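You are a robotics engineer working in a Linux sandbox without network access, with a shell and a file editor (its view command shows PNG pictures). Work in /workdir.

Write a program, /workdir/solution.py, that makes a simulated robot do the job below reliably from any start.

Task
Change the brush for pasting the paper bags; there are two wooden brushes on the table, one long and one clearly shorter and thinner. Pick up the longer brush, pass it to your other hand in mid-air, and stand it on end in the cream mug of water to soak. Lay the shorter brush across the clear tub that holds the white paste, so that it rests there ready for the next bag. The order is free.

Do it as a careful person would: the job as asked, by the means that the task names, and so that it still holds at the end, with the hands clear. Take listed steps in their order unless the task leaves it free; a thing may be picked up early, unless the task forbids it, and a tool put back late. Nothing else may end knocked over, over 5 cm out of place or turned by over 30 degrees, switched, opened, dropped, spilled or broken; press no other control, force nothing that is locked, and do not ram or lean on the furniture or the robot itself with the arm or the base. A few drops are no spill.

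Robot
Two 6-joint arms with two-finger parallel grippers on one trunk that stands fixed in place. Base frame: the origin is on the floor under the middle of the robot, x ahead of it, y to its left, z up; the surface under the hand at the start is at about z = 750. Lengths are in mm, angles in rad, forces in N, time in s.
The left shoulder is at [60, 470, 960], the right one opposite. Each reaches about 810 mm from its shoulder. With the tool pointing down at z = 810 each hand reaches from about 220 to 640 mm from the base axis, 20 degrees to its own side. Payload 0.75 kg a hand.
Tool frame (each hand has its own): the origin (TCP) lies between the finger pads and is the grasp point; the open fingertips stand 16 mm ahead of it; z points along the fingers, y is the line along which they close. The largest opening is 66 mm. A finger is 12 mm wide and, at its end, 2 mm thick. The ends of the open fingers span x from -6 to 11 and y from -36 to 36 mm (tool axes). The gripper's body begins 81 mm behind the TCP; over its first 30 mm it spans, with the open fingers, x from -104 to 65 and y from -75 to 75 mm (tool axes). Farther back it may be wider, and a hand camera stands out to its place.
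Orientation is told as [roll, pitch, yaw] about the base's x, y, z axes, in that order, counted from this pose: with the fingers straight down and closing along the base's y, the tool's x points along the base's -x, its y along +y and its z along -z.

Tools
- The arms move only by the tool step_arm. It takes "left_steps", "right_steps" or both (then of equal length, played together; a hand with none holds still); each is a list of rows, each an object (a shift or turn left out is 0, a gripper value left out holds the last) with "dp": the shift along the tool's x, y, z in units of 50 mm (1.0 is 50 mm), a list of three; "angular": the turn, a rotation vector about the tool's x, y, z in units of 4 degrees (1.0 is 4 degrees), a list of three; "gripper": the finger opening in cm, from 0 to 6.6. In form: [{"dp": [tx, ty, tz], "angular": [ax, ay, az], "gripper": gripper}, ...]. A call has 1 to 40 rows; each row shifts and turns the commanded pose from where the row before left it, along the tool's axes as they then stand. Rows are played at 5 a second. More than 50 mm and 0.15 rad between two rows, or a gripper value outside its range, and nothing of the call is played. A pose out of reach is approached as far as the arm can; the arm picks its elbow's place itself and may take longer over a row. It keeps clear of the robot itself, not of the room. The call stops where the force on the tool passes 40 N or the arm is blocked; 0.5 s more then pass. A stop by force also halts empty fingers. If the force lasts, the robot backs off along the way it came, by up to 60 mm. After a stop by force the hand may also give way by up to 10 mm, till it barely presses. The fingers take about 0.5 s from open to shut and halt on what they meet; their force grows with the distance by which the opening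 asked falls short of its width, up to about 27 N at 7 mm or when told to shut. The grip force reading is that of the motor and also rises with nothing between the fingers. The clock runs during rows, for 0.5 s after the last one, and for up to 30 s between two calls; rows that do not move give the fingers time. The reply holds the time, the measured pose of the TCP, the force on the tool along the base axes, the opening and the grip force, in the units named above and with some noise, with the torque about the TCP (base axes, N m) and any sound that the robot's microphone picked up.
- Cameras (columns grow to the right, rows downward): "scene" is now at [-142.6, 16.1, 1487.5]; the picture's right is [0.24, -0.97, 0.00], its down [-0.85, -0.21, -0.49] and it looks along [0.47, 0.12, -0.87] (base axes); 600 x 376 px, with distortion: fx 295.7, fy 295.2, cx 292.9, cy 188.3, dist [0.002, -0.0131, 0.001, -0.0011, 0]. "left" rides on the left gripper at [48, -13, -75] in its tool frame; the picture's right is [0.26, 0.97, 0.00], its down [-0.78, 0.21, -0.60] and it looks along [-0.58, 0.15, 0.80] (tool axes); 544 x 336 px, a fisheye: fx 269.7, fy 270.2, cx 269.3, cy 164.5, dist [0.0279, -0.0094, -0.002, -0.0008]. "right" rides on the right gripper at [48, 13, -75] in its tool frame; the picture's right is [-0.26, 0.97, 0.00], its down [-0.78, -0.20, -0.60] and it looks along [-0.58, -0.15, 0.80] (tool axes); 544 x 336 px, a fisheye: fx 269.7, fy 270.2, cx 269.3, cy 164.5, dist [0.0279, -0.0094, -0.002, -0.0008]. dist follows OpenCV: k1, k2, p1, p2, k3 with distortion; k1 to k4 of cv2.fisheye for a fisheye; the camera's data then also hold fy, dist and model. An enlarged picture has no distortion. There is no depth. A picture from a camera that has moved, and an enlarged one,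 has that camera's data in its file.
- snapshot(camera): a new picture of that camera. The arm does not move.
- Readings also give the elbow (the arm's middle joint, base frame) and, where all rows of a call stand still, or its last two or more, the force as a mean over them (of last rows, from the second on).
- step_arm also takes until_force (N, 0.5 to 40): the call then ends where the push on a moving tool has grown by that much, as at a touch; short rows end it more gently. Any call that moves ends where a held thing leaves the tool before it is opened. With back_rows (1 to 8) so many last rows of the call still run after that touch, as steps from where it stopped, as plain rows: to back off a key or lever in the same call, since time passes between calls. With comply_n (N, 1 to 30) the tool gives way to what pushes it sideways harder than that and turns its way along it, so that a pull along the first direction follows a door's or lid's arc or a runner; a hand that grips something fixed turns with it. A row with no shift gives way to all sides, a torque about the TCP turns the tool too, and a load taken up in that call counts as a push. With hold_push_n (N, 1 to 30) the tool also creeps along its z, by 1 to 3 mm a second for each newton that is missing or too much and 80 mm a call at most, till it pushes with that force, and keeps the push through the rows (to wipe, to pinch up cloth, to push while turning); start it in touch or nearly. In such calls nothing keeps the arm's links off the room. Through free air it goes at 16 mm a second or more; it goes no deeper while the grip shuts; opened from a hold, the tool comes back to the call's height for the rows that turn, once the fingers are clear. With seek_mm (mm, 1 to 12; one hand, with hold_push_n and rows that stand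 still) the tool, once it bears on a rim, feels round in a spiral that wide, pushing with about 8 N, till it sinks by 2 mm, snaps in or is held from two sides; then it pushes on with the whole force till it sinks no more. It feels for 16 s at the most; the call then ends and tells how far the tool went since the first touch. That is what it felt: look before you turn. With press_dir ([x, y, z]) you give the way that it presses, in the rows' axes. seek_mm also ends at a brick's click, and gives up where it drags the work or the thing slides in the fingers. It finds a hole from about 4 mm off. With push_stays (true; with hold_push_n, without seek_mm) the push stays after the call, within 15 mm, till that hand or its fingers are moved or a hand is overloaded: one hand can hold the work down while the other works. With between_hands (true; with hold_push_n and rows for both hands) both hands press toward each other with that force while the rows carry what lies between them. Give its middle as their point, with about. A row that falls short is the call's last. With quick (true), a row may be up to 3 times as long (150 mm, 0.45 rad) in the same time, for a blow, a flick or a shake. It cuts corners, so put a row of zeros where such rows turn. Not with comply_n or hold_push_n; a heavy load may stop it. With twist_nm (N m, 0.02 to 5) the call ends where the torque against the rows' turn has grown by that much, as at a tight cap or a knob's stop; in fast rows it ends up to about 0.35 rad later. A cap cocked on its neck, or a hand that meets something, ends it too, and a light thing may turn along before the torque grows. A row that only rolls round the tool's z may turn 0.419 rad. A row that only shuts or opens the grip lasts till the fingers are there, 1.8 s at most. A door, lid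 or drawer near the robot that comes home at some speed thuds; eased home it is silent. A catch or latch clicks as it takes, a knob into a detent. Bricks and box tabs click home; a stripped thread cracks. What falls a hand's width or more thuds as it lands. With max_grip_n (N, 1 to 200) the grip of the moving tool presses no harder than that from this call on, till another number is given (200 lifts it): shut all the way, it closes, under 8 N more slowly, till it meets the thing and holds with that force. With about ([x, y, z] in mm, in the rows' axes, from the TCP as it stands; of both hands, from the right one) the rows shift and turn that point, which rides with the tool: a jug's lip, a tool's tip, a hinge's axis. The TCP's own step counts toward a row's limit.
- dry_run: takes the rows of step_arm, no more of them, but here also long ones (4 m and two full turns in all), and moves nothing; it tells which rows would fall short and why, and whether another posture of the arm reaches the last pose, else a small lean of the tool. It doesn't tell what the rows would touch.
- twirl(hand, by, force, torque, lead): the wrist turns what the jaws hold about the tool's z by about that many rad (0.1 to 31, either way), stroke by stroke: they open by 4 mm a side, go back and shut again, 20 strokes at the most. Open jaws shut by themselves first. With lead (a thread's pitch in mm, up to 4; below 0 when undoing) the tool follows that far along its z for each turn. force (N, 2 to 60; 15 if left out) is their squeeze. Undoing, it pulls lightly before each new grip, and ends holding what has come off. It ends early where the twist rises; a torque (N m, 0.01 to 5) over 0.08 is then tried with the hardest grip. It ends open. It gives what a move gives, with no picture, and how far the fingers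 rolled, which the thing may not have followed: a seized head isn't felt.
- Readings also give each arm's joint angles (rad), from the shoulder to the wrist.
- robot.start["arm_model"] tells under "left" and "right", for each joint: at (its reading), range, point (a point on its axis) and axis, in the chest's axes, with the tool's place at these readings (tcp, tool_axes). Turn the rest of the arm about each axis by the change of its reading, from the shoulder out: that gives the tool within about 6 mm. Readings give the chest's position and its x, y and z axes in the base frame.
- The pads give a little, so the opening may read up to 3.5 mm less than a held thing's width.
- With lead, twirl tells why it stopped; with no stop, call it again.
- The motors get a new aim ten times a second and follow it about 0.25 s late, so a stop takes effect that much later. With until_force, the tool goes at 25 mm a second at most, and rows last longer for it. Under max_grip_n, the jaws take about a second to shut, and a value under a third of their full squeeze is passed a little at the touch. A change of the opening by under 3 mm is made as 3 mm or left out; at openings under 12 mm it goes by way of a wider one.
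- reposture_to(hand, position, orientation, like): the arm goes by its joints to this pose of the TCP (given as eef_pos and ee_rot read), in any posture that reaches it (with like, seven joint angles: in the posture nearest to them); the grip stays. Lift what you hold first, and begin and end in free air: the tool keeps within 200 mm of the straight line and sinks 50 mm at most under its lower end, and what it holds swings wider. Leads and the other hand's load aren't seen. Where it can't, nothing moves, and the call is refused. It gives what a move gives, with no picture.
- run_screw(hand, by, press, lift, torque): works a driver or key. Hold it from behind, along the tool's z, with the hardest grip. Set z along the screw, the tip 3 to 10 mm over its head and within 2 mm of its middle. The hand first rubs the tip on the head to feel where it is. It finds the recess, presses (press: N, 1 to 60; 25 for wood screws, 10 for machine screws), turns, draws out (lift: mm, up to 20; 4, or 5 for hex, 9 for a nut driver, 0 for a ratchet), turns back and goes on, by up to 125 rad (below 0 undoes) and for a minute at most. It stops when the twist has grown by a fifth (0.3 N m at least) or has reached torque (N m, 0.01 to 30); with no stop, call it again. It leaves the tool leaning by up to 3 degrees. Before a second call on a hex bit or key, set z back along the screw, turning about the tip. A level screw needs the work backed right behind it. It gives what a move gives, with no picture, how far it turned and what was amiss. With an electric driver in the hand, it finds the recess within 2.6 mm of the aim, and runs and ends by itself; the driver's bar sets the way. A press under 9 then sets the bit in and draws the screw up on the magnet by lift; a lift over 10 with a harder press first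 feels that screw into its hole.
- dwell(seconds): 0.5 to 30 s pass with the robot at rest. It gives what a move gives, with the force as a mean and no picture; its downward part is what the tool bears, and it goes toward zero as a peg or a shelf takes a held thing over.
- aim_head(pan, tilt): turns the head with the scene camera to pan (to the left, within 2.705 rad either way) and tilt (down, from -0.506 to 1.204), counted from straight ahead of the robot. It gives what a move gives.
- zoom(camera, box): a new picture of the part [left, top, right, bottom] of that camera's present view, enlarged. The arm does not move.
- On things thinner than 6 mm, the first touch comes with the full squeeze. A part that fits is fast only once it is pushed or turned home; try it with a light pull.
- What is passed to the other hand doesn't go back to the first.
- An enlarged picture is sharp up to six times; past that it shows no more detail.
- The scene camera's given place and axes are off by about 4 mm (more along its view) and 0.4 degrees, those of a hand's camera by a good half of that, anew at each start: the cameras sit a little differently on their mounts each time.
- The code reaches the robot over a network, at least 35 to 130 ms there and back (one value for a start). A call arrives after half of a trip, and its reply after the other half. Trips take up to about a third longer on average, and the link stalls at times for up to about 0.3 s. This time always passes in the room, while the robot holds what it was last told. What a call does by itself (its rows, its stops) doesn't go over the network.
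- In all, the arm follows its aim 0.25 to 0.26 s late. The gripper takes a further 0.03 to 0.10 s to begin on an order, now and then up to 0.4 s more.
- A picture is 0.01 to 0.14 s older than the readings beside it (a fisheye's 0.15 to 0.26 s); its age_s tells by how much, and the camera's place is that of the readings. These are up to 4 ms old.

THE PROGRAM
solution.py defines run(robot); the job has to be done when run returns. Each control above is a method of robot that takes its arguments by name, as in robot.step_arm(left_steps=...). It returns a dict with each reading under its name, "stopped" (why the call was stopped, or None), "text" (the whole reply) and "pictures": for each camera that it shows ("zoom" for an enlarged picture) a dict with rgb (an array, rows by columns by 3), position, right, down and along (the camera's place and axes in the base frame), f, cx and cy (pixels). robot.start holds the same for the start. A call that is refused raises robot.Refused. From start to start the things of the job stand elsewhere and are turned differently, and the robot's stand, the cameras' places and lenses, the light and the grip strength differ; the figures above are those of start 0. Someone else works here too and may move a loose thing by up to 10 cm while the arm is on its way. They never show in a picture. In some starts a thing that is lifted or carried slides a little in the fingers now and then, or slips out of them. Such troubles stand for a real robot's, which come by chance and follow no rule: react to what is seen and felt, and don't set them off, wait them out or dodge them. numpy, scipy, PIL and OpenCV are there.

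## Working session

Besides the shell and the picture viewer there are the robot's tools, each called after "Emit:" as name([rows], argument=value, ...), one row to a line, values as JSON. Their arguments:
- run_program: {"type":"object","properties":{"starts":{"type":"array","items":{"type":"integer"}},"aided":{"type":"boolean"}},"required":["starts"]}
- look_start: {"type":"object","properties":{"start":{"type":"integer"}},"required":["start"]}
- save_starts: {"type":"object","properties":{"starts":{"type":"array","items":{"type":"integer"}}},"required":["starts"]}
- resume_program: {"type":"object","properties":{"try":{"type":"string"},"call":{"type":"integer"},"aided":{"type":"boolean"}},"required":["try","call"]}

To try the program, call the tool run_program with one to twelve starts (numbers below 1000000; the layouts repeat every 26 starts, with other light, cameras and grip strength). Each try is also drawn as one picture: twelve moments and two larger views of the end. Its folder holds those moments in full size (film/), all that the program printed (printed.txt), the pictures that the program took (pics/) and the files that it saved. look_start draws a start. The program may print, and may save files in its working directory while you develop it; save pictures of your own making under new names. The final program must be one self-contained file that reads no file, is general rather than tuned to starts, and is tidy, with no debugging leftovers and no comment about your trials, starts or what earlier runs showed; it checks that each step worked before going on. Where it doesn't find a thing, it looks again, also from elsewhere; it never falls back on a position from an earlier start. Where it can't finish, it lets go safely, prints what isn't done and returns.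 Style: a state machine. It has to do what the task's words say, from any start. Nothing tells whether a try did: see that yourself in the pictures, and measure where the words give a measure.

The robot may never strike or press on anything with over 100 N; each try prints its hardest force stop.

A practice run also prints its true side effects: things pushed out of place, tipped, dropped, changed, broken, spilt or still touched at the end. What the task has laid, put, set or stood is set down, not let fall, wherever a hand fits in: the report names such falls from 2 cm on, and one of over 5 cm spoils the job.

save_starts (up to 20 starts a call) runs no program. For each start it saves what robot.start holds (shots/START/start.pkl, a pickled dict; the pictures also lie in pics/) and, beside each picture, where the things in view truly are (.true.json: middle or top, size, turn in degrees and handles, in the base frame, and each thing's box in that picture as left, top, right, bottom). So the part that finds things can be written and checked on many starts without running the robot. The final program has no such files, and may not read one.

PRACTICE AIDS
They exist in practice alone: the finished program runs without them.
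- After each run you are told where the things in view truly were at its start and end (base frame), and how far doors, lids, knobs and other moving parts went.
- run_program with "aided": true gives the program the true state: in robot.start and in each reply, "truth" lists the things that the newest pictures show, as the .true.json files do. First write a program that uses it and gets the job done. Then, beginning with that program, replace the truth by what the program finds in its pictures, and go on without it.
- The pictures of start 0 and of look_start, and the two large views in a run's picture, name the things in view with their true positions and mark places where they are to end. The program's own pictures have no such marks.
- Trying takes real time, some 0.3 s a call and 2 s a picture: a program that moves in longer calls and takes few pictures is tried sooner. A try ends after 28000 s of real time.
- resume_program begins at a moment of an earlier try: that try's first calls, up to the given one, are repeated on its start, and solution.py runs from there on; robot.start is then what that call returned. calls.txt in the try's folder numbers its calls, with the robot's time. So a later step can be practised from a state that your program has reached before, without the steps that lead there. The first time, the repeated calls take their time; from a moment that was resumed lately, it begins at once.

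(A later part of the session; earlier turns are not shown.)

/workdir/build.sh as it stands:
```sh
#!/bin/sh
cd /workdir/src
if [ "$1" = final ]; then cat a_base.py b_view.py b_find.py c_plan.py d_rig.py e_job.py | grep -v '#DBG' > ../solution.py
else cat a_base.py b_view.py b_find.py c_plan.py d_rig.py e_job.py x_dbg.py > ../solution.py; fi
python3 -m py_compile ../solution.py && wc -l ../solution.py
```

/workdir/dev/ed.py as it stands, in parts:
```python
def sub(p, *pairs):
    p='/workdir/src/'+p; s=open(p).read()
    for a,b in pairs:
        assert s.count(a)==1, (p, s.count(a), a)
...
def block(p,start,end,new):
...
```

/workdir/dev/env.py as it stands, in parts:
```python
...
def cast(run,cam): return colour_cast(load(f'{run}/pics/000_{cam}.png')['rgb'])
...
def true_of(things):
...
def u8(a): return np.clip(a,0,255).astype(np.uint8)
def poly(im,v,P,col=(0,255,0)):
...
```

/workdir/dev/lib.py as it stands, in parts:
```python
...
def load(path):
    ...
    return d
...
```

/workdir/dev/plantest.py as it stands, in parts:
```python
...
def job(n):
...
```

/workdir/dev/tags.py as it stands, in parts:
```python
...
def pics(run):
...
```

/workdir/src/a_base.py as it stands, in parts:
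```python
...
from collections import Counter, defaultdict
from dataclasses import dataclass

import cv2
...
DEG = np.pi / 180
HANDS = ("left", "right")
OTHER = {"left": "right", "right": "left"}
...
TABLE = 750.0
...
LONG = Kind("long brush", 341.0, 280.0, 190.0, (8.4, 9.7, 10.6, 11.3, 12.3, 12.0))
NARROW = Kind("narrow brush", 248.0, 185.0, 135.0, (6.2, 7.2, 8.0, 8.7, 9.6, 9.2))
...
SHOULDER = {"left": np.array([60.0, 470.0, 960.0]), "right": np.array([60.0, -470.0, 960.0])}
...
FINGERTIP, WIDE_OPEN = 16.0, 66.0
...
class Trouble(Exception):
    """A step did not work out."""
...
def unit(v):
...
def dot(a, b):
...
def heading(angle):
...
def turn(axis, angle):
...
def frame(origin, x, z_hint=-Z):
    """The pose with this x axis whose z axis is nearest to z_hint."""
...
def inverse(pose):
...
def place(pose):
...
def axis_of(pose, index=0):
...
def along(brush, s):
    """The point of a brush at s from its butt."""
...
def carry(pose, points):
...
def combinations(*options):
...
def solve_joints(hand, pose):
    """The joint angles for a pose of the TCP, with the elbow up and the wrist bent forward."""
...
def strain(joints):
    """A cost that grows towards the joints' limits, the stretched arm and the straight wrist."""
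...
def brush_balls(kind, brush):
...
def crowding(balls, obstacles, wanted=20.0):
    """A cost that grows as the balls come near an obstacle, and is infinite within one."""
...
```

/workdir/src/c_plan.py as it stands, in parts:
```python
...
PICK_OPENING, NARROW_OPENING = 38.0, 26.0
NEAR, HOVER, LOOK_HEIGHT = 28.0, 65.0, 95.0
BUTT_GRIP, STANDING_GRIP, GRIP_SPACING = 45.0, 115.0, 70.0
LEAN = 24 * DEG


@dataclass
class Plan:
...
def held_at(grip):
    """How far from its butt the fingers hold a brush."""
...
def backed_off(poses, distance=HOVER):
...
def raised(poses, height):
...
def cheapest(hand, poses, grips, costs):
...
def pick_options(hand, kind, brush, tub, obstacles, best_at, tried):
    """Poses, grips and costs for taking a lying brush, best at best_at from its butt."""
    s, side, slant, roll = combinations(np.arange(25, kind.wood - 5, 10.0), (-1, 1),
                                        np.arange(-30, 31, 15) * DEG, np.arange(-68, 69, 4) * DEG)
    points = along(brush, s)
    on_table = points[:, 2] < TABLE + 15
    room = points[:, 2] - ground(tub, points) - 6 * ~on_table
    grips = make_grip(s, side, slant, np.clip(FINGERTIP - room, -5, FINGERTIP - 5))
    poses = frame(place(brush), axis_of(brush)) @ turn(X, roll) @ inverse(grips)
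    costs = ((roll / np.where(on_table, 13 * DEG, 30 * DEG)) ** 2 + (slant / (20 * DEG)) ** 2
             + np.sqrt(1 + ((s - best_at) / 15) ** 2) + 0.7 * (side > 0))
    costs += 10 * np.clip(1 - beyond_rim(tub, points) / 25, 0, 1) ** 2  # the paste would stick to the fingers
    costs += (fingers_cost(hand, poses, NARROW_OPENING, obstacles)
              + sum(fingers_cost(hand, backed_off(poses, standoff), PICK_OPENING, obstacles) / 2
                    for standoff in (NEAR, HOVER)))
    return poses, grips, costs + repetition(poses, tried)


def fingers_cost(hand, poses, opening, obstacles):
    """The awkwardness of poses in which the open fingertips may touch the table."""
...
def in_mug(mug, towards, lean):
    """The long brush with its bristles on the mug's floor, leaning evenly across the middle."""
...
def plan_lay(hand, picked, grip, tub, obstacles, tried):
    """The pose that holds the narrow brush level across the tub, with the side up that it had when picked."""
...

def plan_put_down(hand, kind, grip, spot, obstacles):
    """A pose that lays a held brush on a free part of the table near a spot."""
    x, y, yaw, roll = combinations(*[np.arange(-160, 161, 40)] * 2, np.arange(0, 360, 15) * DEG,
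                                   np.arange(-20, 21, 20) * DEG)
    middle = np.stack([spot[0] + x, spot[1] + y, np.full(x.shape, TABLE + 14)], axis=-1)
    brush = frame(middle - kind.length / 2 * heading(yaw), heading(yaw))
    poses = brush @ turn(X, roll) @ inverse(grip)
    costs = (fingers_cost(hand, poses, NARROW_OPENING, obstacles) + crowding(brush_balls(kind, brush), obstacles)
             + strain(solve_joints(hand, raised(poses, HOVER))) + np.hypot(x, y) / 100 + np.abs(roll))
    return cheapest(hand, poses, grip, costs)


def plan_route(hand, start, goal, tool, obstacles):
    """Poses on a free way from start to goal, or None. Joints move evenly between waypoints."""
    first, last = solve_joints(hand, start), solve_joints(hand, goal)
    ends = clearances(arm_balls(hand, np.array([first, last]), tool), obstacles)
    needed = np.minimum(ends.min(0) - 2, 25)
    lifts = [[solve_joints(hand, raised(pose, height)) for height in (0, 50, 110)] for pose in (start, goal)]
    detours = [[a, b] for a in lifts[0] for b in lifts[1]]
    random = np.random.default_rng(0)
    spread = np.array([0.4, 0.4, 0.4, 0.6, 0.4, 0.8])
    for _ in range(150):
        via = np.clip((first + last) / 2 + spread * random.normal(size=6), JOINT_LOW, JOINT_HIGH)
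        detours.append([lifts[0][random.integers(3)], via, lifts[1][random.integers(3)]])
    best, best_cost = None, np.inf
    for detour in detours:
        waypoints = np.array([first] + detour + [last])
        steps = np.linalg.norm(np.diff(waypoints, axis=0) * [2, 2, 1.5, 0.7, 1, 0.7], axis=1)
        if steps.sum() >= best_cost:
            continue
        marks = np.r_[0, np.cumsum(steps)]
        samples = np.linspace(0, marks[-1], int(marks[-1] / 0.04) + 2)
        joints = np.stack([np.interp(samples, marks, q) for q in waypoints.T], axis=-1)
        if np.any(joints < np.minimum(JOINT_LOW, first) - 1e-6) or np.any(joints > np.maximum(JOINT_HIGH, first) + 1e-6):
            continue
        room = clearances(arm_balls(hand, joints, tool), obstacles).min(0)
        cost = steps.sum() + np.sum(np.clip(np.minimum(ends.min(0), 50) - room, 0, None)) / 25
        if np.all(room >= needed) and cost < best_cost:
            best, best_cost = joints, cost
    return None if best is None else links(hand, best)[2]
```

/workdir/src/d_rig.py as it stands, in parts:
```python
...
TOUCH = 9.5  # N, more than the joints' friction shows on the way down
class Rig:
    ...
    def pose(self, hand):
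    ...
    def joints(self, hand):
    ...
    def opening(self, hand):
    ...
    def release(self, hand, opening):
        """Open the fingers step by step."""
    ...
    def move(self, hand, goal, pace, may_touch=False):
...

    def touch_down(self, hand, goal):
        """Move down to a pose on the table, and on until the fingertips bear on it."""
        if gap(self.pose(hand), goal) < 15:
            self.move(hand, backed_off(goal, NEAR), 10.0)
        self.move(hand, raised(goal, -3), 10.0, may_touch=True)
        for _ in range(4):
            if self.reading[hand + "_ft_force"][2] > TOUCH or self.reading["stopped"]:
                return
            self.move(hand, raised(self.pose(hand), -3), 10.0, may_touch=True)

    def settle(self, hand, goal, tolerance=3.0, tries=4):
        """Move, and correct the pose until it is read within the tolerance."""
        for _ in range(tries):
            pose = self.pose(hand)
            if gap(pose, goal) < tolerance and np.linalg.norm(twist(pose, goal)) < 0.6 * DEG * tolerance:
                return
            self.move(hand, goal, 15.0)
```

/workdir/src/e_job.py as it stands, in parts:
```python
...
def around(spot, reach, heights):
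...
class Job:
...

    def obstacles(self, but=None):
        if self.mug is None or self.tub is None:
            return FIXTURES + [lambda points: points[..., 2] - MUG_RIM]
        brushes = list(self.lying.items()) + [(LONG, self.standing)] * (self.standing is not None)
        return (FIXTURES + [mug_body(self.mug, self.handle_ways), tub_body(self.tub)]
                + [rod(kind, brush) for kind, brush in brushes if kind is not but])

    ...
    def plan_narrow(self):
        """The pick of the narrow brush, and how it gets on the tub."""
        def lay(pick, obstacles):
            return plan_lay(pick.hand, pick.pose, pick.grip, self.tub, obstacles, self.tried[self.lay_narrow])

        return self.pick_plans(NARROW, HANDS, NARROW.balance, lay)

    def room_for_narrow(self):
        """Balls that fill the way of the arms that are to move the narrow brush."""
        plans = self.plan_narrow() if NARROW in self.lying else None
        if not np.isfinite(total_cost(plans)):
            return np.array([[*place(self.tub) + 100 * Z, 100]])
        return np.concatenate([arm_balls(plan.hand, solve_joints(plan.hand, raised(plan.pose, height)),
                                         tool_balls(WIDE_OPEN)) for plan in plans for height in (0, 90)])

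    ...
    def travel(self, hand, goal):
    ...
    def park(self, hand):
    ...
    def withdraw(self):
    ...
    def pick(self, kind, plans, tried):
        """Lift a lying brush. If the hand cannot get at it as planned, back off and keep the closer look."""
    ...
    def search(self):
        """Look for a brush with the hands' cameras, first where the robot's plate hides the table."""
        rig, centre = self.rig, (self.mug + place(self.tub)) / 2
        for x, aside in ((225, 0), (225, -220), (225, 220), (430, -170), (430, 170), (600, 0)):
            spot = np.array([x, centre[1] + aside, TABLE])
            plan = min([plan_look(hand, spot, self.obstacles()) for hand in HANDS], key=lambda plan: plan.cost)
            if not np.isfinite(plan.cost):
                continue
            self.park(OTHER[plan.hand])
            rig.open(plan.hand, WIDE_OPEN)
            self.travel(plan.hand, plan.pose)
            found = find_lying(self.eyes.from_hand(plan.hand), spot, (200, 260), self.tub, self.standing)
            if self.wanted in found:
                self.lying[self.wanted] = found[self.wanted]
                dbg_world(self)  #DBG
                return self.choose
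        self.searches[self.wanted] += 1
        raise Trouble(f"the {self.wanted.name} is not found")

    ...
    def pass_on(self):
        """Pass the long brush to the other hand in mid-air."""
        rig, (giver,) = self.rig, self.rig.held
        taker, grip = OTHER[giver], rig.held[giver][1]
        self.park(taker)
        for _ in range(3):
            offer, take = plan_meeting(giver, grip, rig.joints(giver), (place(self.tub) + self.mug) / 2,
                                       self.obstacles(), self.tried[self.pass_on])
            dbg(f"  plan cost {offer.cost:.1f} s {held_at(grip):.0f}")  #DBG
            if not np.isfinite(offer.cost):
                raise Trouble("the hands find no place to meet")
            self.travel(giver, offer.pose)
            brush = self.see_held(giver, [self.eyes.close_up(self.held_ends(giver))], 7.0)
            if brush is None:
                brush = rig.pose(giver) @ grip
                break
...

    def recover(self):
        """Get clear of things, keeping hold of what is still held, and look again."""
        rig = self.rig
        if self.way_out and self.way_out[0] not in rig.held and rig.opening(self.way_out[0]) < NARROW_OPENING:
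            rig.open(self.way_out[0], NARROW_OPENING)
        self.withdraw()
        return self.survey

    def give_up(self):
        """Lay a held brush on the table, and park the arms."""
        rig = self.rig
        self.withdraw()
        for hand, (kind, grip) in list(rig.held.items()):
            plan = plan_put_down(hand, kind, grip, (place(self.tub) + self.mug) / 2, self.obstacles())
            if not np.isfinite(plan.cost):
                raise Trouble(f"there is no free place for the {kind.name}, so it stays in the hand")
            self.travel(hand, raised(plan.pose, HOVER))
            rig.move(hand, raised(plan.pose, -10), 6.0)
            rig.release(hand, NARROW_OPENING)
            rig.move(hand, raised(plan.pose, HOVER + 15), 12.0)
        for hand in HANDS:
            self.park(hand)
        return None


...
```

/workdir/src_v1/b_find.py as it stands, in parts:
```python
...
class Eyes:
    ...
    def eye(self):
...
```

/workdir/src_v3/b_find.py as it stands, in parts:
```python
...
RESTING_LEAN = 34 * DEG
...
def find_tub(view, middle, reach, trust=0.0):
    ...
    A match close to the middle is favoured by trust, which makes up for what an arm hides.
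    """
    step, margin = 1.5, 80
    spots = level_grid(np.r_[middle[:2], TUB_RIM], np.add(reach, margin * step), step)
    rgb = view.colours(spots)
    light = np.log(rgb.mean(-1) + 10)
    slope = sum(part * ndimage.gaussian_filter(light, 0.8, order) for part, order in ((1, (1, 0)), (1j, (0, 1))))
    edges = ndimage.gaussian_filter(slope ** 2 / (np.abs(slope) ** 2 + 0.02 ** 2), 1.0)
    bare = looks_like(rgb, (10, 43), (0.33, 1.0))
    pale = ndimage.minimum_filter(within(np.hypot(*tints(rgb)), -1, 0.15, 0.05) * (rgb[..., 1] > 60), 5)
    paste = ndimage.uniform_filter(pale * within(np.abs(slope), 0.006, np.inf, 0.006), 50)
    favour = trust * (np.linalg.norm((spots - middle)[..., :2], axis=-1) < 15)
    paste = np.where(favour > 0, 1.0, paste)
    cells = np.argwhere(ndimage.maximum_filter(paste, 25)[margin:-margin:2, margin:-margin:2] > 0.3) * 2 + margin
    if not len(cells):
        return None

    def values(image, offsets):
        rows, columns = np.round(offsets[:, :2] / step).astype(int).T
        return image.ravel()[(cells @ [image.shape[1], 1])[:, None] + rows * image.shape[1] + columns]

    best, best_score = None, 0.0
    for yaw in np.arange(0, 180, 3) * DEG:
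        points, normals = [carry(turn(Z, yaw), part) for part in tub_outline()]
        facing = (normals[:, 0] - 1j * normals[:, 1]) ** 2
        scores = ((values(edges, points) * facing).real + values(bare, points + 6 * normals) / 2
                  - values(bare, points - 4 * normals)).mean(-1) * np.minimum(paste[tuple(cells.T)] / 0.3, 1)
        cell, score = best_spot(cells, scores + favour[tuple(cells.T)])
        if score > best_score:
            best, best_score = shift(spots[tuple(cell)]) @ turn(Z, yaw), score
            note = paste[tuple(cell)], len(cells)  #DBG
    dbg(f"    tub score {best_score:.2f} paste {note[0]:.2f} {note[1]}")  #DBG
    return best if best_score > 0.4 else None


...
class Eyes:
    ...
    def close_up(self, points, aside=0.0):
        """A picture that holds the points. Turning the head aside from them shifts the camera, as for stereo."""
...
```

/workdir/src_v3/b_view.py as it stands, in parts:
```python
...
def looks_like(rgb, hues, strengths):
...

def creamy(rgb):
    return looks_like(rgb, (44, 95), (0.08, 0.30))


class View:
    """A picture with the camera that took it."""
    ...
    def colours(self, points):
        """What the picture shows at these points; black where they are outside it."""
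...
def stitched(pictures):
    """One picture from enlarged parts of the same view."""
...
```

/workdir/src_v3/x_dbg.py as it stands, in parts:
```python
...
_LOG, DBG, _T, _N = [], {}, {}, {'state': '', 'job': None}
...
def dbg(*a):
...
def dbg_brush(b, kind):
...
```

```bash
cd /workdir && cp -r src src_v4 && cd dev && python3 - <<'E'
from ed import *
block('c_plan.py','def plan_put_down(','def plan_route(','''def plan_put_down(hand, kind, grip, view, spot, obstacles):
    """A pose that lays a held brush on bare table near a spot, where the other hand can take it."""
    x, y, yaw, roll = combinations(*[np.arange(-270, 271, 30)] * 2, np.arange(0, 360, 15) * DEG,
                                   np.arange(-12, 13, 12) * DEG)
    balance = np.stack([spot[0] + x, spot[1] + y, np.full(x.shape, TABLE)], axis=-1)
    brush = frame(balance - kind.balance * heading(yaw), heading(yaw))
    footprint = np.stack(combinations(np.linspace(-25, kind.length + 25, 14), (-32, 0, 32), 0), axis=-1)
    taken_up = 1 - bare(view.colours(carry(brush, footprint))).mean(-1)
    free = taken_up < 0.2
    if not free.any():
        return Plan(hand, np.eye(4), grip, np.inf)
    brush, roll = raised(brush[free], FINGERTIP - along(grip, held_at(grip))[2]), roll[free]
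    poses = brush @ turn(X, roll) @ inverse(grip)
    reach = (SHOULDER[OTHER[hand]] - balance[free]) * [1, 1, 0]
    costs = (fingers_cost(hand, poses, NARROW_OPENING, obstacles) + strain(solve_joints(hand, backed_off(poses)))
             + crowding(brush_balls(kind, raised(brush, 15)), obstacles, 50.0) + 60 * taken_up[free]
             + (roll / (15 * DEG)) ** 2 + np.hypot(x, y)[free] / 200 + dot(unit(reach), axis_of(brush, 1)) ** 2
             + np.clip(np.linalg.norm(reach, axis=-1) - 540, 0, None) / 12)
    return cheapest(hand, poses, grip, costs)


''')
sub('c_plan.py',('LEAN = 24 * DEG\n','LEAN = 24 * DEG\nRELAY_COST = 11.0  # of putting a brush down for the other hand to take\n'),
 ("""    costs += 10 * np.clip(1 - beyond_rim""","""    costs[on_table & (np.abs(roll) > 28 * DEG)] = np.inf  # the upper finger would pass over the brush
    costs += 10 * np.clip(1 - beyond_rim"""))
sub('b_view.py',('def creamy(rgb):','''def bare(rgb):
    """How much colours look like the table's top."""
    return looks_like(rgb, (10, 43), (0.33, 1.0))


def creamy(rgb):'''))
sub('b_find.py',("    bare = looks_like(rgb, (10, 43), (0.33, 1.0))\n","    table = bare(rgb)\n"),
 ("values(bare, points + 6 * normals) / 2\n                  - values(bare, points - 4","values(table, points + 6 * normals) / 2\n                  - values(table, points - 4"))
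block('d_rig.py','    def touch_down(','    def settle(','''    def touch_down(self, hand, goal):
        """Move along the fingers of a pose down to the table, and on until their tips bear on it."""
        tips = np.stack(combinations((-4, 8), np.array([-0.5, 0.5]) * self.opening(hand), FINGERTIP), axis=-1)
        goal = backed_off(goal, (carry(goal, tips)[:, 2].min() - TABLE + 2) / axis_of(goal, 2)[2])
        if carry(self.pose(hand), tips)[:, 2].min() < TABLE + 8:
            self.settle(hand, backed_off(goal, NEAR), 7.0)
        self.move(hand, goal, 10.0, may_touch=True)
        for _ in range(4):
            if self.reading[hand + "_ft_force"][2] > TOUCH or self.reading["stopped"]:
                return
            self.move(hand, raised(self.pose(hand), -3), 10.0, may_touch=True)

''')
sub('e_job.py',
('''        """The pick of the narrow brush, and how it gets on the tub."""
        def lay(pick, obstacles):
            return plan_lay(pick.hand, pick.pose, pick.grip, self.tub, obstacles, self.tried[self.lay_narrow])
''','''        """The pick of the narrow brush, and how it gets on the tub."""
        def lay(pick, obstacles):
            plan = plan_lay(pick.hand, pick.pose, pick.grip, self.tub, obstacles, self.tried[self.lay_narrow])
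            return replace(pick, cost=RELAY_COST) if self.needs_relay(plan) else plan
'''),
('''    def room_for_narrow(self):''','''    def needs_relay(self, lay):
        """Whether the other arm had better lay the narrow brush on the tub."""
        return lay.cost > RELAY_COST and lay.hand != ("left" if place(self.tub)[1] > 0 else "right")

    def room_for_narrow(self):'''),
('''        if not np.isfinite(plan.cost):
            raise Trouble("the tub is out of reach")
''','''        if self.needs_relay(plan):
            return self.put_down
        if not np.isfinite(plan.cost):
            raise Trouble("the tub is out of reach")
'''),
('''    def recover(self):''','''    def put_down(self):
        """Lay the held brush on a bare part of the table."""
        rig, (hand,) = self.rig, self.rig.held
        (kind, grip), spot = rig.held[hand], self.work_spot()
        self.park(hand)
        view = self.eyes.close_up(around(spot, 400, (TABLE,)))
        plan = plan_put_down(hand, kind, grip, view, spot, self.obstacles())
        dbg(f"  plan cost {plan.cost:.1f}", dbg_brush(plan.pose @ grip, kind))  #DBG
        if not np.isfinite(plan.cost):
            raise Trouble(f"there is no free place for the {kind.name}")
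        self.travel(hand, backed_off(plan.pose))
        self.way_out = hand, backed_off(plan.pose, HOVER + 15)
        rig.settle(hand, backed_off(plan.pose, NEAR), 6.0)
        rig.touch_down(hand, plan.pose)
        rig.release(hand, NARROW_OPENING)
        self.withdraw()
        return self.survey

    def recover(self):'''),
('''    def obstacles(self, but=None):''','''    def work_spot(self):
        return (place(self.tub) + self.mug) / 2

    def obstacles(self, but=None):'''),
('''rig.joints(giver), (place(self.tub) + self.mug) / 2,
                                       self.obstacles(), self.tried[self.pass_on])''','''rig.joints(giver), self.work_spot(), self.obstacles(),
                                       self.tried[self.pass_on])'''),
("rig, centre = self.rig, (self.mug + place(self.tub)) / 2","rig, centre = self.rig, self.work_spot()"))
block('e_job.py','''        """Lay a held brush on the table, and park the arms."""''','        for hand in HANDS:\n            self.park(hand)\n        return None','''        """Put down what is held, and park the arms."""
        self.withdraw()
        if self.rig.held:
            self.put_down()
''')
sub('a_base.py',('import dataclass\n','import dataclass, replace\n'))
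E
cd .. && ./build.sh && cat dev/tags.py && ls runs/027_start102/pics | head -20
```

```text
1628 ../solution.py
from lib import *
def pics(run):
    log=[]
    with open(run+'/log.pkl','rb') as f:
        while True:
            try: x=pickle.load(f)
            except EOFError: break
            if isinstance(x,tuple): log[x[1]]['guess']=x[2]; continue
            log+= x if isinstance(x,list) else [x]
    fs=[f for f in sorted(glob.glob(run+'/pics/*.png')) if not os.path.basename(f).startswith('000_')]
    if len(fs)!=len(log): print('MISMATCH',run,len(fs),len(log))
    for f,l in zip(fs,log): l['file']=f
    return log
def tagged(run,*tags): return [l for l in pics(run) if l['tag'] in tags]
000_left.json
000_left.png
000_right.json
000_right.png
000_scene.json
000_scene.png
005_zoom.json
005_zoom.png
006_zoom.json
006_zoom.png
007_zoom.json
007_zoom.png
008_zoom.json
008_zoom.png
014_left.json
014_left.png
016_left.json
016_left.png
018_left.json
018_left.png
```

```bash
cd /workdir/dev && cat > relay.py <<'E'
from plantest import *
run='/workdir/runs/027_start102'
P=pics(run); v=View(stitched([load(l['file']) for l in P[23:27]]),cast(run,'scene'))
j=job(24); T=true_of(P[24]['truth']+P[25]['truth']+P[26]['truth']+P[23]['truth']); del j.lying[LONG]
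j.standing=in_mug(j.mug,heading(np.array(285*DEG)),RESTING_LEAN); j.lying[NARROW]=T['narrow']
t=time.time(); a,b=j.plan_narrow(); print(a.hand,a.cost,b.cost,held_at(a.grip),axis_of(a.pose,2),time.time()-t)
del j.lying[NARROW]
t=time.time(); p=plan_put_down(a.hand,NARROW,a.grip,v,j.work_spot(),j.obstacles()); print(p.cost,place(p.pose),axis_of(p.pose,2),np.degrees(solve_joints(p.hand,p.pose)),time.time()-t)
br=p.pose@p.grip; print(dbg_brush(br,NARROW)); j.lying[NARROW]=frame(place(br),axis_of(br))
a,b=j.plan_narrow(); print(a.hand,a.cost,b.cost,held_at(a.grip),axis_of(a.pose,2))
im=u8(v.rgb).copy(); m=bare(v.rgb); im2=u8(np.stack([m*255]*3,-1)).copy()
for i in (im,im2): poly(i,v,along(br,np.linspace(0,248,10)))
from PIL import Image
Image.fromarray(np.vstack([im,im2])).resize((im.shape[1]*2//3,im.shape[0]*4//3)).save('/workdir/dev/o.png'); print(im.shape)
E
python3 relay.py
```

```text
right 1.5625 11.0 135.0 [ 0.2  0.2 -1. ] 0.5723774433135986
6.9146940767495195 [431.1  39.8 765.4] [ 0.2  0.3 -0.9] [ 54.2  58.3  53.6  -0.9  49.  -37. ] 0.3395252227783203
mid[433.3  31.7 755. ] yaw90.0 el-0.0
left 1.2965472625670198 6.795213396180249 145.0 [ 0.1 -0.  -1. ]
(749, 1196, 3)
```

View /workdir/dev/o.png

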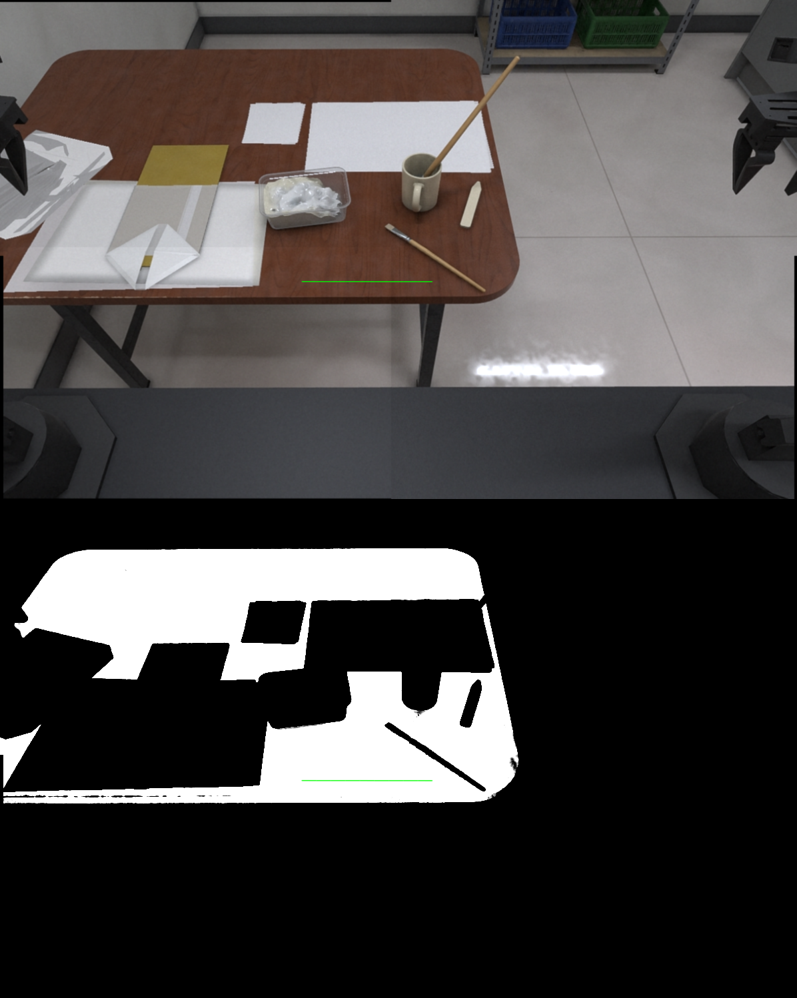

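```bash
cd /workdir && sed -i 's/(-32, 0, 32), 0)/(-45, -15, 15, 45), 0)/' src/c_plan.py && ./build.sh && cd dev && python3 relay.py
```

```text
1628 ../solution.py
right 1.5625 11.0 135.0 [ 0.2  0.2 -1. ] 0.4813046455383301
7.986122137281136 [431.1  39.8 765.4] [ 0.2  0.3 -0.9] [ 54.2  58.3  53.6  -0.9  49.  -37. ] 0.35855531692504883
mid[433.3  31.7 755. ] yaw90.0 el-0.0
left 1.2965472625670198 6.795213396180249 145.0 [ 0.1 -0.  -1. ]
(749, 1196, 3)
```

Emit:
run_program(starts=[102,81,86,128,154,180], aided=true)

```text
start 102: the program ran to its end; ended at 159 s after 89 calls; force stops 0; side effects: none; picture: runs/028_start102/film.png
truly, at the start (base frame, mm): paste brush middle [614.0, 163.0, 811.0], turned 64.0 degrees; mug middle [639.0, -74.0, 797.0], turned 169.0 degrees; narrow brush middle [463.0, -25.0, 755.0], turned 58.0 degrees; paste tub middle [629.0, 164.0, 778.0], turned -81.0 degrees; bone folder middle [642.0, -189.0, 753.0], turned -18.0 degrees
truly, at the end (base frame, mm): paste brush middle [671.0, -141.0, 903.0], turned 108.0 degrees; mug middle [639.0, -74.0, 797.0], turned 169.0 degrees; narrow brush middle [647.0, 184.0, 810.0], turned 178.0 degrees; paste tub middle [628.0, 164.0, 778.0], turned -81.0 degrees; paper sheet under the former middle [566.0, 492.0, 751.0], its own corners [[413.0, 718.0, 750.0], [424.0, 249.0, 751.0], [719.0, 289.0, 751.0], [708.0, 710.0, 750.0]], 100% lying open; half-made paper bag middle [568.0, 458.0, 754.0]; card mat middle [575.0, 462.0, 750.0], its own corners [[438.0, 691.0, 750.0], [426.0, 238.0, 750.0], [709.0, 251.0, 750.0], [725.0, 668.0, 750.0]], 100% lying open
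Done.

start 81: the program ran to its end; ended at 161 s after 90 calls; force stops 0; side effects: none; picture: runs/028_start81/film.png
truly, at the start (base frame, mm): paste brush middle [264.0, 338.0, 811.0], turned 109.0 degrees; mug middle [412.0, 158.0, 797.0], turned -135.0 degrees; narrow brush middle [239.0, 183.0, 755.0], turned 138.0 degrees; paste tub middle [282.0, 349.0, 778.0], turned -35.0 degrees; starch paste middle [273.0, 355.0, 769.0]; cardboard former middle [67.0, 574.0, 753.0], turned -45.0 degrees; card mat middle [9.0, 521.0, 750.0], its own corners [[-249.0, 586.0, 750.0], [63.0, 258.0, 750.0], [253.0, 467.0, 750.0], [-30.0, 773.0, 750.0]], 100% lying open; paper sheet under the former middle [-18.0, 536.0, 751.0], its own corners [[-286.0, 587.0, 750.0], [53.0, 264.0, 751.0], [233.0, 501.0, 751.0], [-72.0, 791.0, 750.0]], 100% lying open; small paper sheet middle [395.0, 639.0, 751.0], its own corners [[292.0, 634.0, 751.0], [379.0, 537.0, 751.0], [498.0, 644.0, 751.0], [411.0, 741.0, 751.0]], 100% lying open; small paper sheet middle [395.0, 642.0, 751.0], its own corners [[293.0, 630.0, 751.0], [386.0, 539.0, 751.0], [498.0, 653.0, 751.0], [405.0, 744.0, 751.0]], 100% lying open; small paper sheet middle [395.0, 644.0, 751.0], its own corners [[293.0, 632.0, 751.0], [386.0, 542.0, 751.0], [497.0, 657.0, 751.0], [404.0, 747.0, 751.0]], 100% lying open; small paper sheet middle [402.0, 641.0, 750.0], its own corners [[299.0, 634.0, 750.0], [388.0, 539.0, 750.0], [505.0, 648.0, 750.0], [416.0, 744.0, 750.0]], 100% lying open; small paper sheet middle [398.0, 647.0, 750.0], its own corners [[296.0, 631.0, 750.0], [393.0, 544.0, 750.0], [500.0, 663.0, 750.0], [403.0, 750.0, 750.0]], 100% lying open; spare blank middle [574.0, 393.0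, 751.0], its own corners [[331.0, 446.0, 751.0], [631.0, 152.0, 751.0], [817.0, 341.0, 751.0], [517.0, 635.0, 751.0]], 100% lying open; spare blank middle [578.0, 397.0, 751.0], its own corners [[334.0, 447.0, 751.0], [637.0, 156.0, 751.0], [821.0, 346.0, 751.0], [519.0, 638.0, 751.0]], 100% lying open; spare blank middle [576.0, 387.0, 751.0], its own corners [[335.0, 445.0, 751.0], [628.0, 145.0, 751.0], [818.0, 330.0, 751.0], [524.0, 630.0, 751.0]], 100% lying open
truly, at the end (base frame, mm): paste brush middle [453.0, 114.0, 899.0], turned 120.0 degrees; mug middle [413.0, 159.0, 797.0], turned -134.0 degrees; narrow brush middle [279.0, 347.0, 810.0], turned -128.0 degrees; paste tub middle [282.0, 349.0, 778.0], turned -35.0 degrees; starch paste middle [273.0, 355.0, 769.0]; small paper sheet middle [395.0, 639.0, 751.0], its own corners [[292.0, 634.0, 751.0], [379.0, 537.0, 751.0], [498.0, 644.0, 751.0], [411.0, 741.0, 751.0]], 100% lying open; small paper sheet middle [395.0, 642.0, 751.0], its own corners [[293.0, 630.0, 751.0], [386.0, 539.0, 751.0], [498.0, 653.0, 751.0], [405.0, 744.0, 751.0]], 100% lying open; small paper sheet middle [402.0, 641.0, 750.0], its own corners [[299.0, 634.0, 750.0], [388.0, 539.0, 750.0], [505.0, 648.0, 750.0], [416.0, 744.0, 750.0]], 100% lying open; small paper sheet middle [395.0, 644.0, 751.0], its own corners [[293.0, 632.0, 751.0], [386.0, 542.0, 751.0], [497.0, 657.0, 751.0], [404.0, 747.0, 751.0]], 100% lying open; spare blank middle [574.0, 393.0, 751.0], its own corners [[331.0, 446.0, 751.0], [631.0, 152.0, 751.0], [817.0, 341.0, 751.0], [517.0, 635.0, 751.0]], 100% lying open; spare blank middle [578.0, 397.0, 751.0], its own corners [[334.0, 447.0, 751.0], [637.0, 156.0, 751.0], [821.0, 346.0, 751.0], [519.0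, 638.0, 751.0]], 100% lying open; spare blank middle [576.0, 387.0, 751.0], its own corners [[335.0, 445.0, 751.0], [628.0, 145.0, 751.0], [818.0, 330.0, 751.0], [524.0, 630.0, 751.0]], 100% lying open; spare blank middle [579.0, 388.0, 750.0], its own corners [[338.0, 448.0, 750.0], [628.0, 144.0, 750.0], [820.0, 327.0, 751.0], [530.0, 631.0, 750.0]], 100% lying open; spare blank middle [580.0, 386.0, 752.0], its own corners [[339.0, 446.0, 752.0], [630.0, 142.0, 752.0], [821.0, 326.0, 752.0], [530.0, 629.0, 752.0]], 100% lying open; spare blank middle [585.0, 387.0, 750.0], its own corners [[341.0, 436.0, 750.0], [646.0, 147.0, 750.0], [829.0, 339.0, 750.0], [524.0, 628.0, 750.0]], 100% lying open; cardboard former middle [67.0, 574.0, 753.0], turned -45.0 degrees
Done.

start 86: the program ran to its end; ended at 142 s after 87 calls; force stops 0; side effects: none; picture: runs/028_start86/film.png
truly, at the start (base frame, mm): paste brush middle [414.0, 63.0, 811.0], turned 64.0 degrees; mug middle [388.0, -186.0, 797.0], turned 2.0 degrees; narrow brush middle [239.0, -112.0, 755.0], turned -95.0 degrees; paste tub middle [429.0, 64.0, 778.0], turned -81.0 degrees; bone folder middle [442.0, -289.0, 753.0], turned -18.0 degrees; starch paste middle [424.0, 77.0, 769.0]; spare blank middle [681.0, -134.0, 751.0], its own corners [[551.0, 78.0, 751.0], [546.0, -342.0, 751.0], [811.0, -345.0, 751.0], [816.0, 75.0, 751.0]], 100% lying open; spare blank middle [683.0, -137.0, 752.0], its own corners [[555.0, 75.0, 752.0], [546.0, -345.0, 752.0], [811.0, -350.0, 752.0], [820.0, 70.0, 752.0]], 100% lying open; spare blank middle [683.0, -135.0, 750.0], its own corners [[556.0, 78.0, 750.0], [546.0, -342.0, 750.0], [811.0, -348.0, 751.0], [821.0, 71.0, 750.0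]], 100% lying open; spare blank middle [684.0, -128.0, 751.0], its own corners [[549.0, 81.0, 751.0], [554.0, -339.0, 751.0], [819.0, -336.0, 751.0], [814.0, 84.0, 751.0]], 100% lying open; spare blank middle [687.0, -140.0, 750.0], its own corners [[550.0, 67.0, 750.0], [561.0, -353.0, 750.0], [825.0, -346.0, 750.0], [814.0, 74.0, 750.0]], 100% lying open; spare blank middle [689.0, -128.0, 751.0], its own corners [[553.0, 80.0, 751.0], [560.0, -340.0, 751.0], [825.0, -335.0, 751.0], [818.0, 85.0, 751.0]], 100% lying open; half-made paper bag middle [368.0, 358.0, 754.0]; card mat middle [375.0, 362.0, 750.0], its own corners [[238.0, 591.0, 750.0], [226.0, 138.0, 750.0], [509.0, 151.0, 750.0], [525.0, 568.0, 750.0]], 100% lying open
truly, at the end (base frame, mm): paste brush middle [433.0, -176.0, 899.0], turned -173.0 degrees; mug middle [388.0, -186.0, 797.0], turned 2.0 degrees; narrow brush middle [419.0, 64.0, 810.0], turned 10.0 degrees; paste tub middle [429.0, 64.0, 778.0], turned -81.0 degrees; paper sheet under the former middle [366.0, 392.0, 751.0], its own corners [[213.0, 618.0, 750.0], [224.0, 149.0, 751.0], [519.0, 189.0, 751.0], [508.0, 610.0, 750.0]], 100% lying open; half-made paper bag middle [368.0, 358.0, 754.0]; card mat middle [375.0, 362.0, 750.0], its own corners [[238.0, 591.0, 750.0], [226.0, 138.0, 750.0], [509.0, 151.0, 750.0], [525.0, 568.0, 750.0]], 100% lying open; cardboard former middle [453.0, 359.0, 753.0], turned -90.0 degrees; bone folder middle [442.0, -289.0, 753.0], turned -18.0 degrees; paper bag middle [475.0, 711.0, 752.0]; paper bag middle [500.0, 750.0, 782.0]; paper bag middle [478.0, 758.0, 775.0]; paper bag middle [479.0, 753.0, 771.0]; paper bag middle [492.0, 755.0, 778.0]; paper bag middle [478.0, 750.0, 768.0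]; paper bag middle [473.0, 749.0, 764.0]
Done.

start 128: the program ran to its end; ended at 238 s after 131 calls; force stops 0; side effects: none; picture: runs/028_start128/film.png
truly, at the start (base frame, mm): paste brush middle [614.0, 163.0, 811.0], turned 64.0 degrees; mug middle [639.0, -74.0, 797.0], turned 169.0 degrees; narrow brush middle [463.0, -25.0, 755.0], turned 58.0 degrees; paste tub middle [629.0, 163.0, 778.0], turned -81.0 degrees
truly, at the end (base frame, mm): paste brush middle [664.0, -143.0, 903.0], turned 101.0 degrees; mug middle [639.0, -74.0, 797.0], turned 169.0 degrees; narrow brush middle [652.0, 186.0, 810.0], turned 175.0 degrees; paste tub middle [629.0, 164.0, 778.0], turned -81.0 degrees; paper sheet under the former middle [566.0, 492.0, 751.0], its own corners [[413.0, 718.0, 750.0], [424.0, 249.0, 751.0], [719.0, 289.0, 751.0], [708.0, 710.0, 750.0]], 100% lying open; half-made paper bag middle [568.0, 458.0, 754.0]; card mat middle [575.0, 462.0, 750.0], its own corners [[438.0, 691.0, 750.0], [426.0, 238.0, 750.0], [709.0, 251.0, 750.0], [725.0, 668.0, 750.0]], 100% lying open
pick_narrow: the left hand's camera does not find the narrow brush
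Done.

start 154: the program ran to its end; ended at 158 s after 92 calls; force stops 0; side effects: none; picture: runs/028_start154/film.png
truly, at the start (base frame, mm): paste brush middle [614.0, 163.0, 811.0], turned 64.0 degrees; mug middle [639.0, -74.0, 797.0], turned 169.0 degrees; narrow brush middle [463.0, -25.0, 755.0], turned 58.0 degrees; paste tub middle [629.0, 164.0, 778.0], turned -81.0 degrees; bone folder middle [642.0, -189.0, 753.0], turned -18.0 degrees
truly, at the end (base frame, mm): paste brush middle [657.0, -143.0, 902.0], turned 90.0 degrees; mug middle [639.0, -74.0, 797.0], turned 169.0 degrees; narrow brush middle [608.0, 163.0, 810.0], turned 41.0 degrees; paste tub middle [629.0, 164.0, 778.0], turned -81.0 degrees; paper sheet under the former middle [566.0, 492.0, 751.0], its own corners [[413.0, 718.0, 750.0], [424.0, 249.0, 751.0], [719.0, 289.0, 751.0], [708.0, 710.0, 750.0]], 100% lying open; half-made paper bag middle [568.0, 458.0, 754.0]; card mat middle [575.0, 462.0, 750.0], its own corners [[438.0, 691.0, 750.0], [426.0, 238.0, 750.0], [709.0, 251.0, 750.0], [725.0, 668.0, 750.0]], 100% lying open
pick_long: no hand can take the long brush as it lies
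Done.

start 180: the program ran to its end; ended at 178 s after 108 calls; force stops 0; side effects: none; picture: runs/028_start180/film.png
truly, at the start (base frame, mm): paste brush middle [614.0, 163.0, 811.0], turned 64.0 degrees; mug middle [639.0, -74.0, 797.0], turned 169.0 degrees; narrow brush middle [463.0, -25.0, 755.0], turned 58.0 degrees; paste tub middle [629.0, 163.0, 778.0], turned -81.0 degrees
truly, at the end (base frame, mm): paste brush middle [688.0, -133.0, 898.0], turned 122.0 degrees; mug middle [639.0, -74.0, 797.0], turned 169.0 degrees; narrow brush middle [614.0, 189.0, 810.0], turned -171.0 degrees; paste tub middle [629.0, 164.0, 778.0], turned -81.0 degrees; paper sheet under the former middle [566.0, 492.0, 751.0], its own corners [[413.0, 718.0, 750.0], [424.0, 249.0, 751.0], [719.0, 289.0, 751.0], [708.0, 710.0, 750.0]], 100% lying open; half-made paper bag middle [568.0, 458.0, 754.0]; card mat middle [575.0, 462.0, 750.0], its own corners [[438.0, 691.0, 750.0], [426.0, 238.0, 750.0], [709.0, 251.0, 750.0], [725.0, 668.0, 750.0]], 100% lying open
Done.
```

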